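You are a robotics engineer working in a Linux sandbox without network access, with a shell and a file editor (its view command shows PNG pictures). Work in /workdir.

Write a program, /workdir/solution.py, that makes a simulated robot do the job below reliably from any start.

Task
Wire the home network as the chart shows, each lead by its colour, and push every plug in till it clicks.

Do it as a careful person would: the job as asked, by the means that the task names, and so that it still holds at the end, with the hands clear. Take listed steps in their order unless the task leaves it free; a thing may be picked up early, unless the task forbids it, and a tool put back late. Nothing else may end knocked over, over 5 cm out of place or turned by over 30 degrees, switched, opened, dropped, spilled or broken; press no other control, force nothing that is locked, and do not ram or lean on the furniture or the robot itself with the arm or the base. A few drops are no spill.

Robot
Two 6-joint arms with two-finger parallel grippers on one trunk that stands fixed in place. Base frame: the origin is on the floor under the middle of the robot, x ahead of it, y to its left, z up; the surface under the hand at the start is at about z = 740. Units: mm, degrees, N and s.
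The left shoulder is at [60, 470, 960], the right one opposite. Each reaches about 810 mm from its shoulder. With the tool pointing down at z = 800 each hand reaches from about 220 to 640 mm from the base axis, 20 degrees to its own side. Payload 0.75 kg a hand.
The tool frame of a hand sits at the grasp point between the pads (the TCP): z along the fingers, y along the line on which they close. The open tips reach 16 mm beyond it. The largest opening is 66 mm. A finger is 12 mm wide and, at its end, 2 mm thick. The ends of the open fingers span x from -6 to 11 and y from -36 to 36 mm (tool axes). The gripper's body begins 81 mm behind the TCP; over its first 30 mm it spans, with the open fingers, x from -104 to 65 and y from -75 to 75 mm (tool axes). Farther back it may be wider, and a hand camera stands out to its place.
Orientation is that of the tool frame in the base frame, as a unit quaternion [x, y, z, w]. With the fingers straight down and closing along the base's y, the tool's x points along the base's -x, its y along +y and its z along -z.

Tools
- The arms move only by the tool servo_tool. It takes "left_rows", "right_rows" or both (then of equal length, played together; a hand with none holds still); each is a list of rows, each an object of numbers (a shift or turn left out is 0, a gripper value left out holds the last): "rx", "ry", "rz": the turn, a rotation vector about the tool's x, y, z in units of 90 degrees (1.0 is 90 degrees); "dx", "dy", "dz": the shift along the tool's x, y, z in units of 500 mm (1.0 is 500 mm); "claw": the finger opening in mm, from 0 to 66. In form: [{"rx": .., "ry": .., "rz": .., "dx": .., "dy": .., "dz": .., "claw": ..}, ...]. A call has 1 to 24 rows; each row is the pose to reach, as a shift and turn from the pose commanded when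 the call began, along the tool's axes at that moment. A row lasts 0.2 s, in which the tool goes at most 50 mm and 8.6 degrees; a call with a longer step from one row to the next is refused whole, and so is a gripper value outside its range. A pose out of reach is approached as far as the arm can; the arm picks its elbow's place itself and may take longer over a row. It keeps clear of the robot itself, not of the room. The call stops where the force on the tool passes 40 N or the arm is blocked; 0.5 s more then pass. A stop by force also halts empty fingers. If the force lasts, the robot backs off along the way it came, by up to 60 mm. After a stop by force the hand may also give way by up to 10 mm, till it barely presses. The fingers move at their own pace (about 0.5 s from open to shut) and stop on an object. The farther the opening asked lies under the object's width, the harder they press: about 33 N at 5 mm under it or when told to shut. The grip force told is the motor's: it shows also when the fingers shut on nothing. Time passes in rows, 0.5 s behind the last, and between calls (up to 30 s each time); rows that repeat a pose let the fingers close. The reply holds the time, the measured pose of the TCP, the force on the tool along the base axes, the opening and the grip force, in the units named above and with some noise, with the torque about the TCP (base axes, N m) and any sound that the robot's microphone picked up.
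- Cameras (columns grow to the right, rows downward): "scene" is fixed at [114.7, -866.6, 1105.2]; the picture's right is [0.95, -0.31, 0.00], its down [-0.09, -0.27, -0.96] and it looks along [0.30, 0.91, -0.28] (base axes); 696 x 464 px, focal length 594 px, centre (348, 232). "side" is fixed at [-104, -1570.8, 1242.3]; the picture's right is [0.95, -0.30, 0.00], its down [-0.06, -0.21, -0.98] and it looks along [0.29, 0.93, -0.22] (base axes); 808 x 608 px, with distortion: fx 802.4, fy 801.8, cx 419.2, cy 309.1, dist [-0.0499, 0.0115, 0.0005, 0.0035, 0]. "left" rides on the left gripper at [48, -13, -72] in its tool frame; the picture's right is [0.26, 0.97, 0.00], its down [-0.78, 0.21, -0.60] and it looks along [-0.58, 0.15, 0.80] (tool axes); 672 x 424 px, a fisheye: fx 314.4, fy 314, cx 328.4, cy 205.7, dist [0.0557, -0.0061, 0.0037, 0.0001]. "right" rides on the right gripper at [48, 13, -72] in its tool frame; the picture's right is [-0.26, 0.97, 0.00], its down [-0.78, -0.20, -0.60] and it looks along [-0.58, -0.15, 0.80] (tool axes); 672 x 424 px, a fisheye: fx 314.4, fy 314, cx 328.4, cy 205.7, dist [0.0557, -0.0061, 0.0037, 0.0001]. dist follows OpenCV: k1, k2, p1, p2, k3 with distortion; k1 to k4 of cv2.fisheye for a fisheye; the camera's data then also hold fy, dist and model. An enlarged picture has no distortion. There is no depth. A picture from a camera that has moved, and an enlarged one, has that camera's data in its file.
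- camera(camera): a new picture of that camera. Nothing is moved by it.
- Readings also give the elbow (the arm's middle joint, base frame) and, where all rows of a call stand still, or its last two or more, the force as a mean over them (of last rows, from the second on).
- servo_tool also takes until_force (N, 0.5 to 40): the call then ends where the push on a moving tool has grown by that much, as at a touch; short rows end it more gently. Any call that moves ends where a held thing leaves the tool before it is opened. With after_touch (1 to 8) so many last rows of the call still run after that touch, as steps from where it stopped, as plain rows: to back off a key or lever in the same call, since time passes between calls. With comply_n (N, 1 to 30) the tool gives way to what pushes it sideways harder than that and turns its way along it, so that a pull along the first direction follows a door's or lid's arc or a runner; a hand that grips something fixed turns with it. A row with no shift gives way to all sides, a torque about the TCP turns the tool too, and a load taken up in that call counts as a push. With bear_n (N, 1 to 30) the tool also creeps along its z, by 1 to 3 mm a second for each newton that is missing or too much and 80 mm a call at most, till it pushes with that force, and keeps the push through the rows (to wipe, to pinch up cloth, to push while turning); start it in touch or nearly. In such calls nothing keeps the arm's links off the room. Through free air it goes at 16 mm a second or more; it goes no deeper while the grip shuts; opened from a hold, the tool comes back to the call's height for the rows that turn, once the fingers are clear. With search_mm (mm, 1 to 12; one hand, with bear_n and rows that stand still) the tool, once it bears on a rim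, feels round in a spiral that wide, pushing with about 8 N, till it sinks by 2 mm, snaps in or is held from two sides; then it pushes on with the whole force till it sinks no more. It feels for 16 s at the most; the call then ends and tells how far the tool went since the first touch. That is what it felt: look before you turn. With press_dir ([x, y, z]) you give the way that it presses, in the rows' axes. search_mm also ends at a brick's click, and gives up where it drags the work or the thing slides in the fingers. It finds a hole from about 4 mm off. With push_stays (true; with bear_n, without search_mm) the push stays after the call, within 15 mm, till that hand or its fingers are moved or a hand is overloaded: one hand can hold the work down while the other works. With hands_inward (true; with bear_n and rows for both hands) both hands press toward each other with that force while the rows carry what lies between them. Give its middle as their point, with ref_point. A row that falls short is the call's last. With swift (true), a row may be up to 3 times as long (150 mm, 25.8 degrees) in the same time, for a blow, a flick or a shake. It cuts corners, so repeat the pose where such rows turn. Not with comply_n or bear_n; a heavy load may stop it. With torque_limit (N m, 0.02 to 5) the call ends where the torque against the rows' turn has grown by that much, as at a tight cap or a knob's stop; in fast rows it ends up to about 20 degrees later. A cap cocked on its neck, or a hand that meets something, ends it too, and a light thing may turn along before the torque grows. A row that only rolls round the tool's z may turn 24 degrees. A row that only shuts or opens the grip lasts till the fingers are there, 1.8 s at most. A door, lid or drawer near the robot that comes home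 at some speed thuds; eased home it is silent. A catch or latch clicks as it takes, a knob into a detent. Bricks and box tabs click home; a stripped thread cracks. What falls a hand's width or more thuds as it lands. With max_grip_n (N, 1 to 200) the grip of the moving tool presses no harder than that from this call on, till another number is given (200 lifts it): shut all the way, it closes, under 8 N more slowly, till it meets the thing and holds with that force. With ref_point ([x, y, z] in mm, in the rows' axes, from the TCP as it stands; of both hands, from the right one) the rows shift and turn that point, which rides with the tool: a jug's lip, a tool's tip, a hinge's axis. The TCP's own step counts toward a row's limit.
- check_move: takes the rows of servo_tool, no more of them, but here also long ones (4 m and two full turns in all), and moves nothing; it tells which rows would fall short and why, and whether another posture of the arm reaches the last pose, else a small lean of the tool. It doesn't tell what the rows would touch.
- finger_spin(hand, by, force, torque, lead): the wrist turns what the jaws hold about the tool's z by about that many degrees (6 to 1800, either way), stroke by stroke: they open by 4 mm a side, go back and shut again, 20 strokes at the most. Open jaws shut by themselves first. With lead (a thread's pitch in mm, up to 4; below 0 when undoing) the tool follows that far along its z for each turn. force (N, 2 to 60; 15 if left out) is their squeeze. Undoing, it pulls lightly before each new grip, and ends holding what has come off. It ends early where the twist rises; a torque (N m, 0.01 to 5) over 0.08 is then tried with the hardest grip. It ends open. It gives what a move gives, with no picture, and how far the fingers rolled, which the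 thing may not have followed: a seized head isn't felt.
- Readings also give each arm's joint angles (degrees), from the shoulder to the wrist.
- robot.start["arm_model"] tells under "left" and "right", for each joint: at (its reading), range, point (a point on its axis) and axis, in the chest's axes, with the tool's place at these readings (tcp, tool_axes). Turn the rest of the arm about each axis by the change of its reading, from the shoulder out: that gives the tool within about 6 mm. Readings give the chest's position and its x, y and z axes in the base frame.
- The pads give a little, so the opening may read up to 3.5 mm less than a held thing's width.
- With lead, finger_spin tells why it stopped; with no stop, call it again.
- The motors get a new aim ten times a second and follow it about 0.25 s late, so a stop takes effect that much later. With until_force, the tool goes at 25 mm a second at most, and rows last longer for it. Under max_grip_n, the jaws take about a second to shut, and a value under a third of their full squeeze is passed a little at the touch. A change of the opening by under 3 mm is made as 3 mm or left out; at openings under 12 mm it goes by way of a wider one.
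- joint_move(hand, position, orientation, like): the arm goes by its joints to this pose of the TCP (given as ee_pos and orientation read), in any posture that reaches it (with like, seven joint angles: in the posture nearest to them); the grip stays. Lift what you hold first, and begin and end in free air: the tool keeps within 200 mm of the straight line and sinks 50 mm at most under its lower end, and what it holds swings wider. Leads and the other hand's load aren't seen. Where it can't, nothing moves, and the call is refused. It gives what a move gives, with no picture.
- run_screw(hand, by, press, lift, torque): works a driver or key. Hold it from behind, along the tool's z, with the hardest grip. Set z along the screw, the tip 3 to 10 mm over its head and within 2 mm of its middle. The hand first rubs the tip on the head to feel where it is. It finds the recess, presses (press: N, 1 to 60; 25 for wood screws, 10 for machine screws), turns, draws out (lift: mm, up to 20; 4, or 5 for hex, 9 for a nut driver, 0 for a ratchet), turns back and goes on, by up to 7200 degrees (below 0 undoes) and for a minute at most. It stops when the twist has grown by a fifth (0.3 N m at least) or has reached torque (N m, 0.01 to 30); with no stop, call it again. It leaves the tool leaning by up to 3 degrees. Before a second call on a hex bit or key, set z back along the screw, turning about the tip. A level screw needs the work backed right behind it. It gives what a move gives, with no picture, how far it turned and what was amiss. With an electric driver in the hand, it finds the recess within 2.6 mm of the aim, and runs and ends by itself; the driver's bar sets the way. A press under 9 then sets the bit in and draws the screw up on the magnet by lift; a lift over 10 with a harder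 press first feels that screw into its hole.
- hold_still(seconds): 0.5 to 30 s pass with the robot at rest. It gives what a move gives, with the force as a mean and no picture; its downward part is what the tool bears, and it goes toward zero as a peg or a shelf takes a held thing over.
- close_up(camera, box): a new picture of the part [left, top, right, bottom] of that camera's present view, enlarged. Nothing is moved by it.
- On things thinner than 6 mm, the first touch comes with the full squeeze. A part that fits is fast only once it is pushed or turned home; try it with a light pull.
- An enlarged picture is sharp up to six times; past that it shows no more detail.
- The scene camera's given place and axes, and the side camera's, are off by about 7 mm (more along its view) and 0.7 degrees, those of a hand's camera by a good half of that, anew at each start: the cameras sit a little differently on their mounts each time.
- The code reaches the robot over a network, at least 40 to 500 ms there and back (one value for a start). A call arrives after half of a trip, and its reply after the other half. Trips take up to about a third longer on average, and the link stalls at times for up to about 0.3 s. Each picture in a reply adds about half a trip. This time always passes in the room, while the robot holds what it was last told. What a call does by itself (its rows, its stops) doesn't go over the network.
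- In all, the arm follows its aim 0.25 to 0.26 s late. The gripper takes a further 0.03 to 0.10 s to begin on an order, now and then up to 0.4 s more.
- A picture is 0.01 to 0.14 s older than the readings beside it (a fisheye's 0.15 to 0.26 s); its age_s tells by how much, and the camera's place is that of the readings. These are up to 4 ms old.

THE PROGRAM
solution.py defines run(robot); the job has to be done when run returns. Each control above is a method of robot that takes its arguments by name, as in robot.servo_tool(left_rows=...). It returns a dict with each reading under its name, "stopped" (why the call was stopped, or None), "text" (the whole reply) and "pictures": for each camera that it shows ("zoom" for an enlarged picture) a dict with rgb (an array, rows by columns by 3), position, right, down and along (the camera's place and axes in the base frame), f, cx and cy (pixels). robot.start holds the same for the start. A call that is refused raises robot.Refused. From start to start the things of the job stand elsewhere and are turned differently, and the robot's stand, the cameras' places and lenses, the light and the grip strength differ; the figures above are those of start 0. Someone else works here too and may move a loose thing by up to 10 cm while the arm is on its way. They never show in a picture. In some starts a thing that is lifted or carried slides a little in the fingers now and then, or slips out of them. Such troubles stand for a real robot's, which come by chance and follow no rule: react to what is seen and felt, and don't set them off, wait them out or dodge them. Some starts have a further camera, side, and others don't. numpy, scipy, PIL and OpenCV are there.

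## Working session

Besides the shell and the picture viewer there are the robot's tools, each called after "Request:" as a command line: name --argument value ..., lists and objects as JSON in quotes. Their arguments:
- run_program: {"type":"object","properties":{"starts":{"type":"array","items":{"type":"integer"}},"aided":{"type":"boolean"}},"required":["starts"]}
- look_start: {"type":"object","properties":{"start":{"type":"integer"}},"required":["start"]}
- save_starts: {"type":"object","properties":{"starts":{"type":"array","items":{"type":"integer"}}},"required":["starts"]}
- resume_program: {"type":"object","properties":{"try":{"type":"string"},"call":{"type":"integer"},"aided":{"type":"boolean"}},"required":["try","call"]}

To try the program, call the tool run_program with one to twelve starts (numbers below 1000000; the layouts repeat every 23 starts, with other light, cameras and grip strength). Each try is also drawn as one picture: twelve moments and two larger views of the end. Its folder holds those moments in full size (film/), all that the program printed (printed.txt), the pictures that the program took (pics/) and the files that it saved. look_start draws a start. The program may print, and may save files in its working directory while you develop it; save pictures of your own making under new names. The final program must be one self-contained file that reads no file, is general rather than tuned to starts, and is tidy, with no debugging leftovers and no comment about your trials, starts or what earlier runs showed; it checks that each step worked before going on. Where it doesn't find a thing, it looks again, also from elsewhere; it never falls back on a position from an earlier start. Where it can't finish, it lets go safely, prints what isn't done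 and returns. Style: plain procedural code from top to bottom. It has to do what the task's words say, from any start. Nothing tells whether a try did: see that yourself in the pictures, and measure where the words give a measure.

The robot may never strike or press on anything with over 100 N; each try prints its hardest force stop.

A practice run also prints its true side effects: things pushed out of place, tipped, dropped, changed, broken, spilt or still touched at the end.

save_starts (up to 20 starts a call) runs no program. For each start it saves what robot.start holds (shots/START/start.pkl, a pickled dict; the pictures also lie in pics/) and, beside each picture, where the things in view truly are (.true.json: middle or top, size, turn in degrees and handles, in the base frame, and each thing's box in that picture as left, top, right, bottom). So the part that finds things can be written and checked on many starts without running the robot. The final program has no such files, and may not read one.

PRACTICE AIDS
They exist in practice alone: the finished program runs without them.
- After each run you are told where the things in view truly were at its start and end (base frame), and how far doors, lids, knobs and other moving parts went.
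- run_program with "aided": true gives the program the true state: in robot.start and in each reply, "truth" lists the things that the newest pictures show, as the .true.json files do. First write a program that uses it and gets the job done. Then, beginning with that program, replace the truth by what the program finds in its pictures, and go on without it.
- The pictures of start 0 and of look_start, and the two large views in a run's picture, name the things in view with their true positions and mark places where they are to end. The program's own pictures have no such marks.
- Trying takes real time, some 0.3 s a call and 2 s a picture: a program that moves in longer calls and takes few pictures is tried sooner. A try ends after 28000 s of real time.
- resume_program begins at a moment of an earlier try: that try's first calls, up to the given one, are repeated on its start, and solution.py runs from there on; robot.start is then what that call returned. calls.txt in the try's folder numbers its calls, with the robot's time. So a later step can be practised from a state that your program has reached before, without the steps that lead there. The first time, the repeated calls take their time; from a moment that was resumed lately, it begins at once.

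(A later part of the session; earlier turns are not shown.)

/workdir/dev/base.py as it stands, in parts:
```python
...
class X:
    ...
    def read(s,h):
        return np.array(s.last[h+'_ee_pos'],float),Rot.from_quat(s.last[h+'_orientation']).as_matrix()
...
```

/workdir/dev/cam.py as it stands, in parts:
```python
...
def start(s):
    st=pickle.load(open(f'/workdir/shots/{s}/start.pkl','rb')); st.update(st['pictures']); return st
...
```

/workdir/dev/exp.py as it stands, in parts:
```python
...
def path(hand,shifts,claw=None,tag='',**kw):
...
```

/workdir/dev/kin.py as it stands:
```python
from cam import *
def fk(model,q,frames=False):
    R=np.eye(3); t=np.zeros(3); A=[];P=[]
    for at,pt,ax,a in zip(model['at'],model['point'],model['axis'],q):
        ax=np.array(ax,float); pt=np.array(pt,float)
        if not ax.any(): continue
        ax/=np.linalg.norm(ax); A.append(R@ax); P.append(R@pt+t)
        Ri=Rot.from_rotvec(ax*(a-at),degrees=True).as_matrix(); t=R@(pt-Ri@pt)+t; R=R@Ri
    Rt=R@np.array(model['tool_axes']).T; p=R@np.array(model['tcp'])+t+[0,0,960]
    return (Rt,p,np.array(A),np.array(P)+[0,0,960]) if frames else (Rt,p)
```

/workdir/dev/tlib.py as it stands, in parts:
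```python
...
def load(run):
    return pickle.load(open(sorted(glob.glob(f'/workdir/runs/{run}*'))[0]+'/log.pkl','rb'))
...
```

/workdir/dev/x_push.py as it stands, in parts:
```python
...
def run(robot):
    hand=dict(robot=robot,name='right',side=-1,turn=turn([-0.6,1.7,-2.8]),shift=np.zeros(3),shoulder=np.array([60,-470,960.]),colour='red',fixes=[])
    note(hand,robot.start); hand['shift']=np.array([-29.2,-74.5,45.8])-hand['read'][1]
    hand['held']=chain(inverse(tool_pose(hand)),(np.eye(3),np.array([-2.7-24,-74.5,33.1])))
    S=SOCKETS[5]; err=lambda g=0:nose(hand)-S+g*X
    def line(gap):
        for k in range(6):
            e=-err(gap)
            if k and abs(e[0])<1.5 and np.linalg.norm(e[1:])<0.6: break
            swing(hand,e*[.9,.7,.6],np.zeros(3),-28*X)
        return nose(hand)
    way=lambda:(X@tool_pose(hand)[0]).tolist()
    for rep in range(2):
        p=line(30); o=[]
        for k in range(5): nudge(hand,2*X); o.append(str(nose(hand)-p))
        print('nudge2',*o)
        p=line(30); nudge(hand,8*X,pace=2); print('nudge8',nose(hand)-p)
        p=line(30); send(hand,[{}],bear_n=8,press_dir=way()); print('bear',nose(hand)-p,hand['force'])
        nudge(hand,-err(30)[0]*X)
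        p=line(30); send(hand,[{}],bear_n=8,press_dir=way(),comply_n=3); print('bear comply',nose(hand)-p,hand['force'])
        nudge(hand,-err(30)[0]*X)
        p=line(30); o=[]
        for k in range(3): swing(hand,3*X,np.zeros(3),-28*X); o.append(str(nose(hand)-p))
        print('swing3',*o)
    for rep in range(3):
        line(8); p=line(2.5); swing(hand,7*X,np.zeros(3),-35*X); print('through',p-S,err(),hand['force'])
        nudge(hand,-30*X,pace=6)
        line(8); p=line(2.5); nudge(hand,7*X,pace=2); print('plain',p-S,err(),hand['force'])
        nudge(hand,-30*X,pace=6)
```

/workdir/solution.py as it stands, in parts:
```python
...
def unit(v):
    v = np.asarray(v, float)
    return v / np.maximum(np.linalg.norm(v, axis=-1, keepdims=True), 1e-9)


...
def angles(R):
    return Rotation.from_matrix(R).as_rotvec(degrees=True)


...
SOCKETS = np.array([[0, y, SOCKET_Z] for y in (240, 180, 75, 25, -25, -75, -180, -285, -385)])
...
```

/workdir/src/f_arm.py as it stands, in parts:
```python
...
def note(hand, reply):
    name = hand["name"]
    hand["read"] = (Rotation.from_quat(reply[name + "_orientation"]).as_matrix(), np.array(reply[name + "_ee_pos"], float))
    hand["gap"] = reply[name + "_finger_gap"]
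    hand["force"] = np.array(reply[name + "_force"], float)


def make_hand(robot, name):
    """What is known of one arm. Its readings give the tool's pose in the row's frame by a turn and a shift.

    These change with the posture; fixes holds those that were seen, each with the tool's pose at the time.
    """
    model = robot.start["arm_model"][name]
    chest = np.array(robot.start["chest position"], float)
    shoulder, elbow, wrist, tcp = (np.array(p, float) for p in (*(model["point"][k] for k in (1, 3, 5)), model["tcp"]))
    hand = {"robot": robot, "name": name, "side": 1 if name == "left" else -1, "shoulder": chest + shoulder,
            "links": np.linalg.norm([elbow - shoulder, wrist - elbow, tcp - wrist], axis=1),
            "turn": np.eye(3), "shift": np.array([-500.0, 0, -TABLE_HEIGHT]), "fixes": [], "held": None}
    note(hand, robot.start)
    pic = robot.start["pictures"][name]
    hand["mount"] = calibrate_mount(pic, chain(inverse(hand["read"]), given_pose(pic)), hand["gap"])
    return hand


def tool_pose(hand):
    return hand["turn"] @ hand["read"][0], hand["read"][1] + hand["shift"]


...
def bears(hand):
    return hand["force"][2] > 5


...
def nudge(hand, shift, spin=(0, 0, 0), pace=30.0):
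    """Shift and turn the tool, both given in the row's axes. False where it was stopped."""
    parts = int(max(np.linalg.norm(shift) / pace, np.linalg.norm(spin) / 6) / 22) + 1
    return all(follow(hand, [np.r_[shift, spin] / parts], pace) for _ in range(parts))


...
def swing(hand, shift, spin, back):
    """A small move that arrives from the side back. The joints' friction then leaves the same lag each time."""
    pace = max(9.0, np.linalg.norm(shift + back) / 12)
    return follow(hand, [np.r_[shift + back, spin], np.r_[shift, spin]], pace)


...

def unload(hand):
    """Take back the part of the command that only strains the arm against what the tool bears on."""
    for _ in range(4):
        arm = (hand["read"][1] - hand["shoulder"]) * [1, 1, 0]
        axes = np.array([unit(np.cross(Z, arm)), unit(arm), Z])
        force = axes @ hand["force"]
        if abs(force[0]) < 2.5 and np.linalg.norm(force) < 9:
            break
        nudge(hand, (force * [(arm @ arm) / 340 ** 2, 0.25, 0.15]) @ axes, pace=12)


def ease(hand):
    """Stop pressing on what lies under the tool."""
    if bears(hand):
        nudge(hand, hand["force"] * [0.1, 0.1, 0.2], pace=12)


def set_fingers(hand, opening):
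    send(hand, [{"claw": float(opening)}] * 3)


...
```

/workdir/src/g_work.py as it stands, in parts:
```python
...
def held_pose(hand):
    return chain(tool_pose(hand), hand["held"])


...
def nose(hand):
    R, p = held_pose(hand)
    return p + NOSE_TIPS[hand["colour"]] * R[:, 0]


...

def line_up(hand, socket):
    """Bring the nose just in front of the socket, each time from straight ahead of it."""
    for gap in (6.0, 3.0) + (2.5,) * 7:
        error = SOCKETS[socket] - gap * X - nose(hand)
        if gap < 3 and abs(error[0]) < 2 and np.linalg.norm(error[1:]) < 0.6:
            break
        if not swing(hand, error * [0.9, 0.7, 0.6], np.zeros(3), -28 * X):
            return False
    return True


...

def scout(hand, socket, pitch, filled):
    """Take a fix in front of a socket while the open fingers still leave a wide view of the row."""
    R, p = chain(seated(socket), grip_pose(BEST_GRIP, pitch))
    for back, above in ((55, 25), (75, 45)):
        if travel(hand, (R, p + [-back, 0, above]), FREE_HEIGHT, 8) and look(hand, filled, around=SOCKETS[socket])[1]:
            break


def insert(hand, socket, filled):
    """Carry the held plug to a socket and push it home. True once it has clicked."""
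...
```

Request:
resume_program --try "017_start4" --call 146

```text
start 4: the program ran to its end; ended at 298 s after 29 calls; force stops 0; side effects: net red lead a is still touched; picture: runs/020_start4/film.png
truly, at the start (base frame, mm): yellow lead middle [313.0, -70.0, 743.0]; yellow plug middle [415.0, 4.0, 747.0], turned -80.0 degrees; yellow plug middle [434.0, -105.0, 747.0], turned -80.0 degrees; blue lead middle [294.0, -411.0, 743.0]; blue plug middle [396.0, -339.0, 747.0], turned -81.0 degrees; blue plug middle [414.0, -448.0, 747.0], turned -81.0 degrees; green lead middle [349.0, 82.0, 743.0]; green plug middle [452.0, 153.0, 747.0], turned -81.0 degrees; green plug middle [468.0, 44.0, 747.0], turned -81.0 degrees; red lead middle [317.0, -205.0, 743.0]; red plug middle [438.0, -173.0, 747.0], turned -101.0 degrees; red plug middle [416.0, -281.0, 747.0], turned -101.0 degrees; white lead middle [398.0, 325.0, 748.0]; white plug middle [432.0, 267.0, 747.0], turned -85.0 degrees
truly, at the end (base frame, mm): yellow lead middle [304.0, -43.0, 743.0]; yellow plug middle [414.0, 3.0, 747.0], turned -87.0 degrees; yellow plug middle [416.0, -55.0, 747.0], turned -73.0 degrees; blue lead middle [294.0, -411.0, 743.0]; blue plug middle [396.0, -339.0, 747.0], turned -81.0 degrees; blue plug middle [414.0, -448.0, 747.0], turned -81.0 degrees; green lead middle [343.0, 60.0, 743.0]; green plug middle [440.0, 104.0, 747.0], turned -92.0 degrees; green plug middle [468.0, 44.0, 747.0], turned -79.0 degrees; red lead middle [367.0, -146.0, 749.0]; red plug middle [509.0, -90.0, 772.0], turned -90.0 degrees; red plug middle [420.0, -279.0, 747.0], turned -126.0 degrees; white lead middle [398.0, 325.0, 748.0]; white plug middle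 [432.0, 267.0, 747.0], turned -85.0 degrees; wiring chart middle [806.0, -38.0, 873.0], turned -92.0 degrees
[0. 0. 0. 0. 0. 0.] [-2.8 -0.1  1.3] [0. 0. 0.] [-2.7 -3.3  0.1]  
[8. 0. 0. 0. 0. 0.] [3.1 0.  0.5] [-0.1  0.5 -0.1] [-7.1 -6.3  2.3]  
[ 5 -4  0  0  0  0] [ 5.5 -0.4  0.6] [-0.1  0.5  0.2] [-7.6 -5.2  3. ]  
[ 5 -4  0  0  0  0] [ 6.9 -0.5  0.5] [-0.1  0.6  0.8] [-8.6 -4.7  2.5]  
[  0 -10   0   0   0   0] [ 7.4 -0.2  0.6] [ 0.4 -0.   1.8] [0.9 6.7 3.6]  
[ 0 10  0  0  0  0] [ 7.6 -0.4  0.5] [-0.1  0.6  1.1] [-9.2 -4.1  2.6]  
[ 0  0 10  0  0  0] [ 7.4 -0.9  0.8] [-0.4  0.8  1.3] [ 1.   2.7 -9. ]  
[  0   0 -20   0   0   0] [ 9.1 -0.1 -1.3] [0.2 0.3 0.4] [-15.8 -10.5  13.7]  
[ 0  0 10  0  0  0] [ 8.9 -0.1 -1. ] [0.  0.5 0.6] [-6.5 -3.   3.9]  
[ 0.  0.  0. -0. -3. -0.] [ 8.6  0.5 -0.9] [-0.  -2.2  0.4] [-6.4 -0.7  7.3]  
[0. 0. 0. 0. 6. 0.] [ 9.2 -0.9 -1.2] [0.2 3.4 0.7] [-3.8 -2.9 -0.4]  
[ 0.  0.  0. -0. -3. -0.] [ 9.4 -0.2 -1.5] [-0.   0.6  0.2] [-7.2 -1.2  9.1]  
[ 0.  0.  0. -0. -0. -3.] [ 8.9 -0.4 -1.2] [ 0.   0.2 -1.3] [-3.7 -1.8 -0.8]  
[0. 0. 0. 0. 0. 6.] [ 9.8 -0.  -1.4] [-0.2  0.8  2.7] [-7.2 -3.   9. ]  
[ 0.  0.  0. -0. -0. -3.] [ 9.4 -0.2 -1. ] [0.2 0.2 1. ] [-1.5  1.5 -1.4]  
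[ 0.  0.  0. -3. -0. -0.] [ 9.1 -0.6 -1.1] [-2.2  0.3  0.4] [-1.3  1.5 -3.6]  
[0. 0. 0. 6. 0. 0.] [ 9.7 -0.3 -1.1] [2.4 0.4 0.9] [-4.3 -0.1  7.2]  
[ 0.  0.  0. -3. -0. -0.] [ 9.3 -0.7 -1. ] [0.5 0.3 0.8] [-2.9 -1.1 -0.7]  
[4 4 0 0 0 0] [10.  -0.5 -1.5] [-0.2  1.1 -0.1] [-13.7  -9.8   7.6]  
[-4 -4  0  0  0  0] [10.  -0.3 -1.7] [ 0.   0.7 -0.1] [-7.8 -2.4  9.1]  
[ 8 -8  0  0  0  0] [10.1 -0.4 -1.8] [0.1 0.7 0.6] [-10.4  -2.5   9.4]  
[-8  8  0  0  0  0] [ 9.9 -0.1 -1.7] [0.1 0.5 0.5] [-3.8  1.8  6.5]  
[-10   8   0   0   0   0] [ 9.8  0.  -1.6] [0. 0. 0.] [ 3.3  3.2 -0.8]
```

```bash
cd /workdir && cat > /tmp/stiff.py <<'EOF'
import sys,pickle; sys.path.insert(0,'/workdir/dev')
from kin import *
np.set_printoptions(precision=2,suppress=True,linewidth=200)
L=pickle.load(open('/workdir/runs/020_start4/stiff.pkl','rb')); m=start(4)['arm_model']['right']
def jac(q):
    R,p,A,P=fk(m,q,True); return np.r_[np.cross(A,p-P).T/1000,A.T]
Js=[jac(l['q']) for l in L]; tau=np.array([-J.T@np.r_[l['F'],l['T']] for J,l in zip(Js,L)]); q=np.radians([np.delete(l['q'],2) for l in L])
dq=np.array([np.linalg.solve(J,np.r_[l['d'][:3]/1000,np.radians(l['d'][3:])]) for J,l in zip(Js,L)])
e=np.cumsum(dq,0)-q; e-=e[0]
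print(np.degrees(q[0]))
for j in range(6):
    A=np.c_[e[:,j],np.ones(len(e))]; k=np.linalg.lstsq(A,tau[:,j],rcond=None)[0]; print(j,'K',k,'rms',np.std(A@k-tau[:,j]).round(3),'range',np.ptp(tau[:,j]).round(2),np.degrees(np.ptp(e[:,j])).round(2))
print(np.c_[np.degrees(e),tau])
EOF
python3 /tmp/stiff.py
```

```text
[ 48.3  46.2  75.4 -26.9  42.3  62.9]
0 K [82.57 -0.07] rms 0.457 range 3.05 2.24
1 K [39.56  1.05] rms 2.392 range 9.42 1.99
2 K [59.1  -0.44] rms 1.349 range 6.0 2.76
3 K [ 2.06 -0.28] rms 0.192 range 0.76 2.13
4 K [32.51 -0.91] rms 0.805 range 4.13 2.98
5 K [ 1.93 -0.04] rms 0.061 range 0.22 2.7
[[ 0.    0.    0.    0.    0.    0.    0.35 -0.61 -1.33 -0.09 -0.73 -0.01]
 [-0.12  0.   -0.07 -0.21 -0.38 -0.08 -0.03 -0.24 -2.36 -0.25 -1.55  0.  ]
 [-0.52 -0.07  0.16 -0.32 -0.5   0.03 -0.7   0.22 -1.99 -0.32 -1.39  0.02]
 [-1.02 -0.04  0.07 -0.43 -0.62  0.04 -1.24 -0.19 -2.32 -0.52 -1.48 -0.02]
 [-1.62 -0.69  1.21 -0.37 -0.07  0.45 -2.62  3.07  3.03 -0.07  1.45  0.04]
 [-0.83  0.08 -0.17 -0.54 -0.2   0.74 -1.82 -0.02 -2.17 -0.57 -1.28  0.04]
 [-0.81 -1.04  0.07 -0.57  0.38  0.71 -0.91 -4.69 -1.92 -0.51  0.3   0.05]
 [-0.94  0.72  0.24 -0.64 -1.05  0.22 -1.34  4.73 -1.76 -0.36 -2.67 -0.1 ]
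 [-0.93 -0.41  0.31 -0.36 -0.28 -0.03 -1.21  1.2  -0.86 -0.3  -0.81 -0.01]
 [-1.   -0.51  0.53 -0.97 -0.42  0.26 -2.09  3.13  0.46 -0.47 -0.47 -0.06]
 [-0.75  0.23 -0.4  -1.72  0.95  1.73 -0.28 -0.96 -1.58 -0.17 -0.76  0.06]
 [-0.82 -0.14  0.24 -2.13  0.33  1.58 -2.09  4.23  0.93 -0.26 -0.57 -0.11]
 [-0.89  0.22 -0.71 -1.89  1.56  2.61 -0.77 -1.1  -1.48 -0.32 -0.56  0.09]
 [-0.88 -0.2   0.36 -1.8  -0.17  0.84 -1.26  3.89  0.41 -0.12 -0.93 -0.09]
 [-0.84  0.33 -0.82 -1.6   1.5   1.72 -1.25 -0.96 -0.59 -0.42 -0.04  0.01]
 [-0.8   0.54 -1.1  -1.68  1.92  0.87 -1.25 -1.92 -0.93 -0.7   0.26 -0.07]
 [-0.94  0.22 -0.36 -0.82  0.53  0.98 -1.5   3.25  0.89  0.01 -0.48  0.08]
 [-0.68  0.7  -1.31 -1.4   1.84  1.02 -0.69 -0.86 -1.11 -0.35 -0.38 -0.  ]
 [-0.88  0.95 -1.55 -1.54  0.54  0.38 -0.9   1.59 -2.97 -0.54 -2.57 -0.09]
 [-0.88  0.12 -0.03 -1.52  0.35  0.64 -1.8   4.02  0.52 -0.3  -0.81 -0.12]
 [-1.92  0.23 -0.39 -1.48  0.45 -0.02 -2.7   3.77 -0.1  -0.54 -1.13 -0.13]
 [-0.78  0.32 -0.53 -1.42  1.06  0.84 -2.18  3.44  1.53 -0.27  0.14 -0.05]
 [ 0.31  0.06 -0.07 -1.12  1.31  1.42 -0.16  0.24  1.16  0.06  0.74  0.03]]
```

```bash
cd /workdir && python3 - <<'EOF'
def sub(path, old, new):
    s=open(path).read()
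    assert s.count(old)==1, (path, s.count(old), old[:60])
    open(path,'w').write(s.replace(old,new))
def cut(path, start, end, new):
    s=open(path).read()
    i=s.index(start); j=s.index(end,i) if end else len(s)
    open(path,'w').write(s[:i]+new+s[j:])
f='src/f_arm.py'; g='src/g_work.py'
sub(f,'''    hand["force"] = np.array(reply[name + "_force"], float)
''','''    hand["force"] = np.array(reply[name + "_force"], float)
    hand["clicked"] |= any(word in str(reply.get("heard", "")) for word in ("snap", "click"))
''')
sub(f,'''"fixes": [], "held": None}''','''"fixes": [], "held": None,
            "clicked": False}''')
cut(f,'def unload(hand):','def set_fingers(','''def outward(hand):
    """The level way from the shoulder to the tool."""
    return (hand["read"][1] - hand["shoulder"]) * [1, 1, 0]


def give(hand, force):
    """How far a force on the tool pushes it off its command, as the joints are soft."""
    arm = outward(hand)
    axes, reach = np.array([unit(np.cross(Z, arm)), unit(arm), Z]), np.linalg.norm(arm) / 550
    softness = np.array([[3.0 * reach ** 2, 0, 0], [0, 0.9, 0.9 * reach], [0, 0.9 * reach, 1.7 * reach ** 2]])
    return axes.T @ softness @ axes @ force


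def unload(hand):
    """Take back the part of the command that only strains the arm against what the tool bears on."""
    for _ in range(4):
        if np.linalg.norm(hand["force"]) < 8 and not bears(hand):
            break
        nudge(hand, 0.8 * give(hand, hand["force"]), pace=12)


''')
sub(g,'''    ease(hand)
    expected''','''    unload(hand)
    expected''')
sub(g,'''    ease(hand)
    set_fingers(hand, opening)''','''    unload(hand)
    set_fingers(hand, opening)''')
cut(g,'def line_up(','def scout(','''def line_up(hand, aim):
    """Bring the nose just in front of a point on the fronts, each time from straight ahead of it."""
    for gap in (6.0, 3.0) + (2.5,) * 7:
        error = aim - gap * X - nose(hand)
        if gap < 3 and abs(error[0]) < 2 and np.linalg.norm(error[1:]) < 0.7:
            break
        if not swing(hand, error * [0.9, 0.7, 0.6], np.zeros(3), -28 * X):
            return False
    return True


def enter(hand, socket, attempt):
    """Slide the nose into the mouth of a socket. True once it is in.

    On the rim the nose slips down and away from the shoulder, so it is aimed a little above the mouth and short of it.
    """
    away = np.clip(2.2 * unit(outward(hand))[1], -1, 1)
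    short, above, sideways = ((1.0, 0.6, 0), (2.2, 1.4, 0), (1.2, 1.6, -1.0), (2.2, 0.6, 1.0))[attempt]
    if not line_up(hand, SOCKETS[socket] + [0, sideways - short * away, above]):
        return False
    for _ in range(2):
        nudge(hand, X * (5 - nose(hand)[0]), pace=2)
        if nose(hand)[0] > 2.2 or np.linalg.norm(nose(hand) - SOCKETS[socket]) > 3.5:
            break
    if nose(hand)[0] < 2.2 and attempt > 1:
        send(hand, [{}] * 6, bear_n=10, search_mm=4, press_dir=(X @ tool_pose(hand)[0]).tolist())
    return nose(hand)[0] > 2.2 and np.linalg.norm((nose(hand) - SOCKETS[socket])[1:]) < 3.5


def push_home(hand):
    """Push the held plug straight into its socket, step by step harder and rocking it lightly, till it clicks."""
    straight = held_pose(hand)[0]
    for step, force in enumerate((10, 14, 17, 20, 23, 26, 28, 30, 31, 31, 31, 31)):
        if hand["clicked"] or hand["gap"] < 10 or step > 3 and nose(hand)[0] < 4.2:
            break
        wanted = np.array([-force, 0, 2.5 * (-1) ** step])
        spin = np.clip(angles(straight @ held_pose(hand)[0].T), -3, 3)
        nudge(hand, give(hand, np.clip(hand["force"] - wanted, -7, 7)), spin, pace=4)
    unload(hand)
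    return hand["clicked"]


''')
s=open('dev/x_push.py').read()
s=s.replace("fixes=[])","fixes=[],clicked=False)")
s=s[:s.index('    for rep in range(2):')]+'''    global send
    _send=send
    def send(hand,rows,**k):
        r=_send(hand,rows,**k); print(tool_pose(hand)[0]@[rows[-1].get(n,0)*500 for n in('dx','dy','dz')],err(),angles(held_pose(hand)[0]),hand['force'],r.get('heard',''),r['stopped'] or ''); return r
    for a in range(4):
        if enter(hand,SOCK,a): break
        unload(hand); nudge(hand,-25*X,pace=6)
    print('push',push_home(hand))
'''
open('dev/x_push4.py','w').write(s.replace('SOCK,','5,'))
EOF
cat src/[a-g]_*.py > solution.py; echo >> solution.py; cat dev/x_push4.py >> solution.py
```

```text
(no output)
```

Request:
resume_program --try "017_start4" --call 146

```text
start 4: the program ran to its end; ended at 268 s after 11 calls; force stops 0; side effects: net red lead a is still touched; picture: runs/021_start4/film.png
truly, at the start (base frame, mm): yellow lead middle [313.0, -70.0, 743.0]; yellow plug middle [415.0, 4.0, 747.0], turned -80.0 degrees; yellow plug middle [434.0, -105.0, 747.0], turned -80.0 degrees; blue lead middle [294.0, -411.0, 743.0]; blue plug middle [396.0, -339.0, 747.0], turned -81.0 degrees; blue plug middle [414.0, -448.0, 747.0], turned -81.0 degrees; green lead middle [349.0, 82.0, 743.0]; green plug middle [452.0, 153.0, 747.0], turned -81.0 degrees; green plug middle [468.0, 44.0, 747.0], turned -81.0 degrees; red lead middle [317.0, -205.0, 743.0]; red plug middle [438.0, -173.0, 747.0], turned -101.0 degrees; red plug middle [416.0, -281.0, 747.0], turned -101.0 degrees; white lead middle [398.0, 325.0, 748.0]; white plug middle [432.0, 267.0, 747.0], turned -85.0 degrees
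truly, at the end (base frame, mm): yellow lead middle [304.0, -43.0, 743.0]; yellow plug middle [414.0, 3.0, 747.0], turned -87.0 degrees; yellow plug middle [416.0, -55.0, 747.0], turned -73.0 degrees; blue lead middle [294.0, -411.0, 743.0]; blue plug middle [396.0, -339.0, 747.0], turned -81.0 degrees; blue plug middle [414.0, -448.0, 747.0], turned -81.0 degrees; green lead middle [343.0, 60.0, 743.0]; green plug middle [440.0, 104.0, 747.0], turned -92.0 degrees; green plug middle [468.0, 44.0, 747.0], turned -79.0 degrees; red lead middle [369.0, -145.0, 750.0]; red plug middle [513.0, -90.0, 773.0], turned -90.0 degrees; red plug middle [420.0, -279.0, 747.0], turned -127.0 degrees; white lead middle [398.0, 325.0, 748.0]; white plug middle [432.0, 267.0, 747.0], turned -85.0 degrees; wiring chart middle [806.0, -38.0, 873.0], turned -92.0 degrees
[-3.  -1.   0.3] [-4.8 -0.2  0.4] [0. 0. 0.] [-3.  -3.5  0.5]  
[ 1.6 -0.6  0.1] [-3.5 -0.1  1.5] [0. 0. 0.] [-2.7 -2.9  1.4]  
[ 0.9 -0.6 -0.5] [-2.5 -0.7 -0.4] [0. 0. 0.] [-3.1 -2.6  0.3]  
[ 0.  -0.2  0.6] [-2.2 -2.3  0.3] [0. 0. 0.] [-3.  -1.7  1. ]  
[-0.3  0.9  0.2] [-3.  -0.6  0.6] [0. 0. 0.] [-2.8 -3.4  0.7]  
[ 8. -0. -0.] [ 2.5 -0.   0. ] [-0.1  0.3 -0. ] [-5.7 -4.6  0.8]  
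[ 13.5 -16.5  -3.2] [ 7.6 -0.6 -0.2] [0.3 0.2 1.5] [-6.1 -0.4  4.5]  
[20.2 -5.  17.7] [ 8.4 -1.5 -0.1] [-1.   2.5  0.7] [-14.8  -6.   -4.3]  
[  8.1 -20.2 -15.9] [13.8 -0.9 -0.1] [ 1.5 -0.9  1.4] [-13.3   3.3  10.4] snap 
[-18.3  25.4   9.9] [12.8 -0.9  1.1] [ 0.8 -1.1  0.4] [  2.9   6.8 -11.8]  
[ -8.8   4.1 -13.5] [12.7 -0.5  0.5] [ 1.1 -2.  -0.9] [-1.9  4.1  4.7]  
push True
```

```bash
cd /workdir; ls -la src dev; wc -l src/*.py; cat build.sh
```

```text
dev:
total 399424
drwxr-xr-x  2 agent agent      4096 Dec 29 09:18 .
drwxr-xr-x 10 agent agent      4096 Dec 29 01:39 ..
-rw-r--r--  1 agent agent      2256 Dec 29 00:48 base.py
-rwxr-xr-x  1 agent agent       308 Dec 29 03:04 brief.sh
-rw-r--r--  1 agent agent      1973 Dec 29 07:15 c_stat.py
-rw-r--r--  1 agent agent      2017 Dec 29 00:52 cam.py
-rw-r--r--  1 agent agent      5403 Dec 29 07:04 debug.py
-rw-r--r--  1 agent agent      1410 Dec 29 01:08 e1.py
-rw-r--r--  1 agent agent       531 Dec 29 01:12 e2.py
-rw-r--r--  1 agent agent      1480 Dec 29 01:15 e3.py
-rw-r--r--  1 agent agent      2759 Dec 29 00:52 edge.py
-rw-r--r--  1 agent agent      1677 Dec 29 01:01 errmodel.py
-rw-r--r--  1 agent agent      5330 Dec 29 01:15 exp.py
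-rw-r--r--  1 agent agent       295 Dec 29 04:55 f.sh
-rw-r--r--  1 agent agent      3732 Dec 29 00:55 fingerba.py
-rw-r--r--  1 agent agent       556 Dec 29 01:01 kin.py
-rw-r--r--  1 agent agent       508 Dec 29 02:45 last.py
-rw-r--r--  1 agent agent       604 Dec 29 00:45 mont.py
-rw-r--r--  1 agent agent       550 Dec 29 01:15 plot.py
-rw-r--r--  1 agent agent      1280 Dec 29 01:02 plugba.py
-rw-r--r--  1 agent agent      5583 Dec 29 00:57 row.py
-rw-r--r--  1 agent agent 114561746 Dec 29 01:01 rowba.pkl
-rw-r--r--  1 agent agent      5454 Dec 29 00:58 rowba.py
-rw-r--r--  1 agent agent 114561746 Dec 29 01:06 rowba2.pkl
-rw-r--r--  1 agent agent      5440 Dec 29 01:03 rowba2.py
-rw-r--r--  1 agent agent 179663302 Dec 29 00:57 rowdata.pkl
-rw-r--r--  1 agent agent       541 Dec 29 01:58 show.py
-rw-r--r--  1 agent agent      1205 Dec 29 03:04 sum.py
-rw-r--r--  1 agent agent       957 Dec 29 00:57 t_coarse.py
-rw-r--r--  1 agent agent      2172 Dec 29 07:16 t_det.py
-rw-r--r--  1 agent agent      1327 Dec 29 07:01 t_fix.py
-rw-r--r--  1 agent agent      1067 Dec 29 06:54 t_held.py
-rw-r--r--  1 agent agent      1249 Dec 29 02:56 t_lineup.py
-rw-r--r--  1 agent agent      1141 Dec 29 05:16 t_loc.py
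-rw-r--r--  1 agent agent      2414 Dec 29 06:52 t_moves.py
-rw-r--r--  1 agent agent      1077 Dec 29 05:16 t_over.py
-rw-r--r--  1 agent agent      1683 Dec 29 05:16 t_plan.py
-rw-r--r--  1 agent agent       692 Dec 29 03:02 t_push.py
-rw-r--r--  1 agent agent      2826 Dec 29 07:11 t_trace.py
-rw-r--r--  1 agent agent      1220 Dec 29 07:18 tlib.py
-rw-r--r--  1 agent agent       775 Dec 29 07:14 v_col.py
-rw-r--r--  1 agent agent       987 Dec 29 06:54 v_held.py
-rw-r--r--  1 agent agent      1069 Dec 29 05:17 v_loc.py
-rw-r--r--  1 agent agent      1283 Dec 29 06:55 v_steps.py
-rw-r--r--  1 agent agent      1672 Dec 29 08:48 x_push.py
-rw-r--r--  1 agent agent      1241 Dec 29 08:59 x_push2.py
-rw-r--r--  1 agent agent      1692 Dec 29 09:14 x_push3.py
-rw-r--r--  1 agent agent      1139 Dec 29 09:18 x_push4.py

src:
total 104
drwxr-xr-x  2 agent agent  4096 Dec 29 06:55 .
drwxr-xr-x 10 agent agent  4096 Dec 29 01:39 ..
-rw-r--r--  1 agent agent  4601 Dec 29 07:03 a_geom.py
-rw-r--r--  1 agent agent  2716 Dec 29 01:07 b_finger.py
-rw-r--r--  1 agent agent  9060 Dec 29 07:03 c_row.py
-rw-r--r--  1 agent agent  1077 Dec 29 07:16 d_colour.py
-rw-r--r--  1 agent agent 10143 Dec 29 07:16 e_plug.py
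-rw-r--r--  1 agent agent 12387 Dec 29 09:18 f_arm.py
-rw-r--r--  1 agent agent 15347 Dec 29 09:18 g_work.py
-rw-r--r--  1 agent agent 12238 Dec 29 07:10 h_plan.py
-rw-r--r--  1 agent agent 11384 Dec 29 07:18 i_run.py
  133 src/a_geom.py
   61 src/b_finger.py
  186 src/c_row.py
   21 src/d_colour.py
  194 src/e_plug.py
  281 src/f_arm.py
  337 src/g_work.py
  232 src/h_plan.py
  234 src/i_run.py
 1679 total
#!/bin/sh
cd /workdir; cat src/[a-z]_*.py > solution.py
[ "$1" = final ] || cat dev/debug.py >> solution.py
python3 -m py_compile solution.py
```

```bash
cd /workdir; cat src/a_*.py src/b_*.py
```

```text
import cv2
import numpy as np
from scipy.ndimage import gaussian_filter1d
from scipy.spatial.transform import Rotation

X, Y, Z = np.eye(3)
DOWN = np.diag([-1.0, 1.0, -1.0])


def unit(v):
    v = np.asarray(v, float)
    return v / np.maximum(np.linalg.norm(v, axis=-1, keepdims=True), 1e-9)


def turn(degrees):
    return Rotation.from_rotvec(degrees, degrees=True).as_matrix()


def angles(R):
    return Rotation.from_matrix(R).as_rotvec(degrees=True)


def orthonormal(R):
    u, _, vt = np.linalg.svd(R)
    return u @ vt


def tool_axes(pitch, yaw=0.0):
    """Fingers straight down, swung forward by pitch, then turned about the vertical by yaw."""
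    return turn(Z * yaw) @ turn(-Y * pitch) @ DOWN


def shifted(pose, x):
    """A pose (axes, place) after a shift x[:3] and a turn x[3:] about its own origin."""
    return turn(x[3:]) @ pose[0], pose[1] + x[:3]


def chain(a, b):
    return a[0] @ b[0], a[0] @ b[1] + a[1]


def inverse(a):
    return a[0].T, -a[0].T @ a[1]


def jacobian(f, x, eps=1e-3):
    r = f(x)
    return r, np.stack([(f(x + eps * e) - r) / eps for e in np.eye(len(x))], -1)


def least_squares(f, x, rounds):
    for _ in range(rounds):
        r, J = jacobian(f, x)
        x = x - np.linalg.solve(J.T @ J + 1e-6 * np.eye(len(x)), J.T @ r)
    return x


def pixels(pic, Q):
    """Pixels of points given in the camera's own axes."""
    x, y, z = Q[..., 0], Q[..., 1], Q[..., 2]
    if pic.get("model") == "fisheye":
        r = np.hypot(x, y) + 1e-9
        t = np.arctan2(r, z)
        s = t * np.polyval(list(pic["dist"][::-1]) + [1], t * t) / r
    else:
        s = 1 / np.maximum(z, 1e-3)
    return np.stack([pic["f"] * x * s + pic["cx"] - 0.5, pic.get("fy", pic["f"]) * y * s + pic["cy"] - 0.5], -1)


def project(pic, pose, P):
    return pixels(pic, (np.asarray(P, float) - pose[1]) @ pose[0])


def rays(pic, uv):
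    """Unit rays of pixels, in the camera's own axes."""
    a = (uv[..., 0] + 0.5 - pic["cx"]) / pic["f"]
    b = (uv[..., 1] + 0.5 - pic["cy"]) / pic.get("fy", pic["f"])
    if pic.get("model") != "fisheye":
        return unit(np.stack([a, b, np.ones_like(a)], -1))
    r = np.hypot(a, b) + 1e-9
    t = r
    for _ in range(12):
        t = r / np.polyval(list(pic["dist"][::-1]) + [1], t * t)
    return np.stack([a / r * np.sin(t), b / r * np.sin(t), np.cos(t)], -1)


def sample(img, uv, mode=cv2.INTER_LINEAR, outside=None):
    m = uv.reshape(-1, uv.shape[-2], 2).astype(np.float32)
    border = cv2.BORDER_REPLICATE if outside is None else cv2.BORDER_CONSTANT
    out = cv2.remap(img, m[..., 0], m[..., 1], mode, borderMode=border, borderValue=outside or 0)
    return out.reshape(uv.shape[:-1] + img.shape[2:])


def find_edges(img, uv, normal, polarity, reach, blur=1.0):
    """Offset along each normal to the best edge within reach, and its strength."""
    s = np.arange(-reach - 3, reach + 3.01, 0.5)
    along = np.c_[-normal[:, 1], normal[:, 0]]
    line = uv[:, None] + s[None, :, None] * normal[:, None]
    profile = sum(sample(img, line + k * along[:, None]) for k in (-1, 0, 1)) / 3
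    g = gaussian_filter1d(profile, 2 * blur, axis=1, order=1) * 2
    polarity = np.broadcast_to(polarity, len(uv))[:, None]
    if g.ndim == 3:
        g = np.sqrt((g ** 2).mean(2)) * (g.mean(2) * polarity >= 0)
    else:
        g = np.where(polarity == 0, abs(g), g * polarity)
    peak = (g >= np.roll(g, 1, 1)) & (g > np.roll(g, -1, 1)) & (abs(s) <= reach)
    score = np.where(peak, g * np.exp(-0.5 * (s / reach) ** 2), 0)
    k = np.clip(score.argmax(1), 1, len(s) - 2)
    i = np.arange(len(k))
    a, b, c = g[i, k - 1], g[i, k], g[i, k + 1]
    offset = s[k] + 0.5 * np.clip(0.5 * (a - c) / np.minimum(a - 2 * b + c, -1e-6), -1, 1)
    return offset, np.where(score[i, k] > 0, b, 0)


def fill_hull(mask, pic, Q):
    """Paint the outline of the convex body with corners Q (camera axes) into mask."""
    d = unit(Q)
    mid = unit(d.mean(0))
    e1 = unit(np.cross(mid, Y))
    flat = np.c_[d @ e1, d @ np.cross(mid, e1)] / np.maximum(d @ mid, 0.05)[:, None]
    hull = Q[cv2.convexHull(flat.astype(np.float32), returnPoints=False)[:, 0]]
    f = np.linspace(0, 1, 8)[None, :, None]
    ring = (hull[:, None] * (1 - f) + np.roll(hull, -1, 0)[:, None] * f).reshape(-1, 3)
    if pic.get("model") != "fisheye":
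        ring[:, 2] = np.maximum(ring[:, 2], 2)
    cv2.fillPoly(mask, [np.round(np.clip(pixels(pic, ring), -9000, 9000)).astype(np.int32)], 1)


def grow(mask, radius):
    k = 2 * int(round(radius)) + 1
    return cv2.dilate(mask.astype(np.uint8), cv2.getStructuringElement(cv2.MORPH_ELLIPSE, (k, k))) > 0


# Outline of a finger in the tool frame (y from its inner face): from, to, samples, side of the picture it faces.
FINGER_EDGES = [((9.7, 4.39, 11), (16.85, 20.2, -25), 16, 1),
                ((6.4, -0.07, 16.2), (1.4, -0.07, 16.2), 5, -1),
                ((-3.5, 0.61, 9), (-21.55, 5.66, -40), 16, -1)]
FINGER_PARTS = [[(8.7, 0, 16.3), (8.7, 2.2, 16.3), (-0.9, 0, 16.3), (-0.9, 2.2, 16.3), (-29, 7.6, -60),
                 (19, 4, -38), (19.5, 26, -38), (-29, 30, -60)],
                [(19, 3, -38), (19, 30, -38), (26, 5, -47), (26, 32, -47), (27, 32, -57), (27, 6, -57),
                 (22, 32, -72), (20, 6, -72), (-29, 7.6, -60), (-29, 8, -72), (-29, 32, -72)]]


def given_pose(pic):
    axes = np.array([pic["right"], pic["down"], pic["along"]], float).T
    return orthonormal(axes), np.array(pic["position"], float)


def finger_outline(pic, mount, gap):
    places, normals = [], []
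    for side in (-1, 1):
        for a, b, count, facing in FINGER_EDGES:
            P = np.linspace(a, b, count)
            P[:, 1] = side * (P[:, 1] + gap / 2)
            uv = project(pic, mount, P)
            d = unit(project(pic, mount, P + 0.5 * unit(P[-1] - P[0])) - uv)
            places.append(uv)
            normals.append(np.c_[d[:, 1], -d[:, 0]] * facing * side)
    return np.vstack(places), np.vstack(normals)


def calibrate_mount(pic, mount, gap):
    """The camera's true place on the hand, from the outline of the fingers."""
    img = 100 * np.log(cv2.cvtColor(pic["rgb"], cv2.COLOR_RGB2GRAY).astype(np.float32) + 40)
    x = np.zeros(6)
    for reach in (30, 15, 6, 3, 2):
        uv, n = finger_outline(pic, shifted(mount, x), gap)
        offset, strength = find_edges(img, uv, n, 1, reach)
        found = uv + n * offset[:, None]

        def miss(x):
            return ((finger_outline(pic, shifted(mount, x), gap)[0] - found) * n).sum(1) / max(reach / 6, 0.3)

        for _ in range(4):
            w = (strength > 8) / np.sqrt(1 + miss(x) ** 2)
            x = least_squares(lambda x: np.r_[miss(x) * w, x / [3, 3, 4, 0.3, 0.3, 0.3]], x, 1)
    return shifted(mount, x)


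def finger_mask(pic, mount, gap, margin=3):
    """Where the picture shows the hand's own fingers, or nothing at all."""
    mask = np.zeros(pic["rgb"].shape[:2], np.uint8)
    for side in (-1, 1):
        for part in FINGER_PARTS:
            P = np.array(part, float)
            P[:, 1] = side * (P[:, 1] + gap / 2)
            fill_hull(mask, pic, (P - mount[1]) @ mount[0])
    mask = grow(mask, margin * pic["f"] / 314)
    if pic.get("model") == "fisheye":
        v, u = np.mgrid[:mask.shape[0], :mask.shape[1]]
        mask |= np.hypot(u - pic["cx"], v - pic["cy"]) > 1.18 * pic["f"]
    return mask
```

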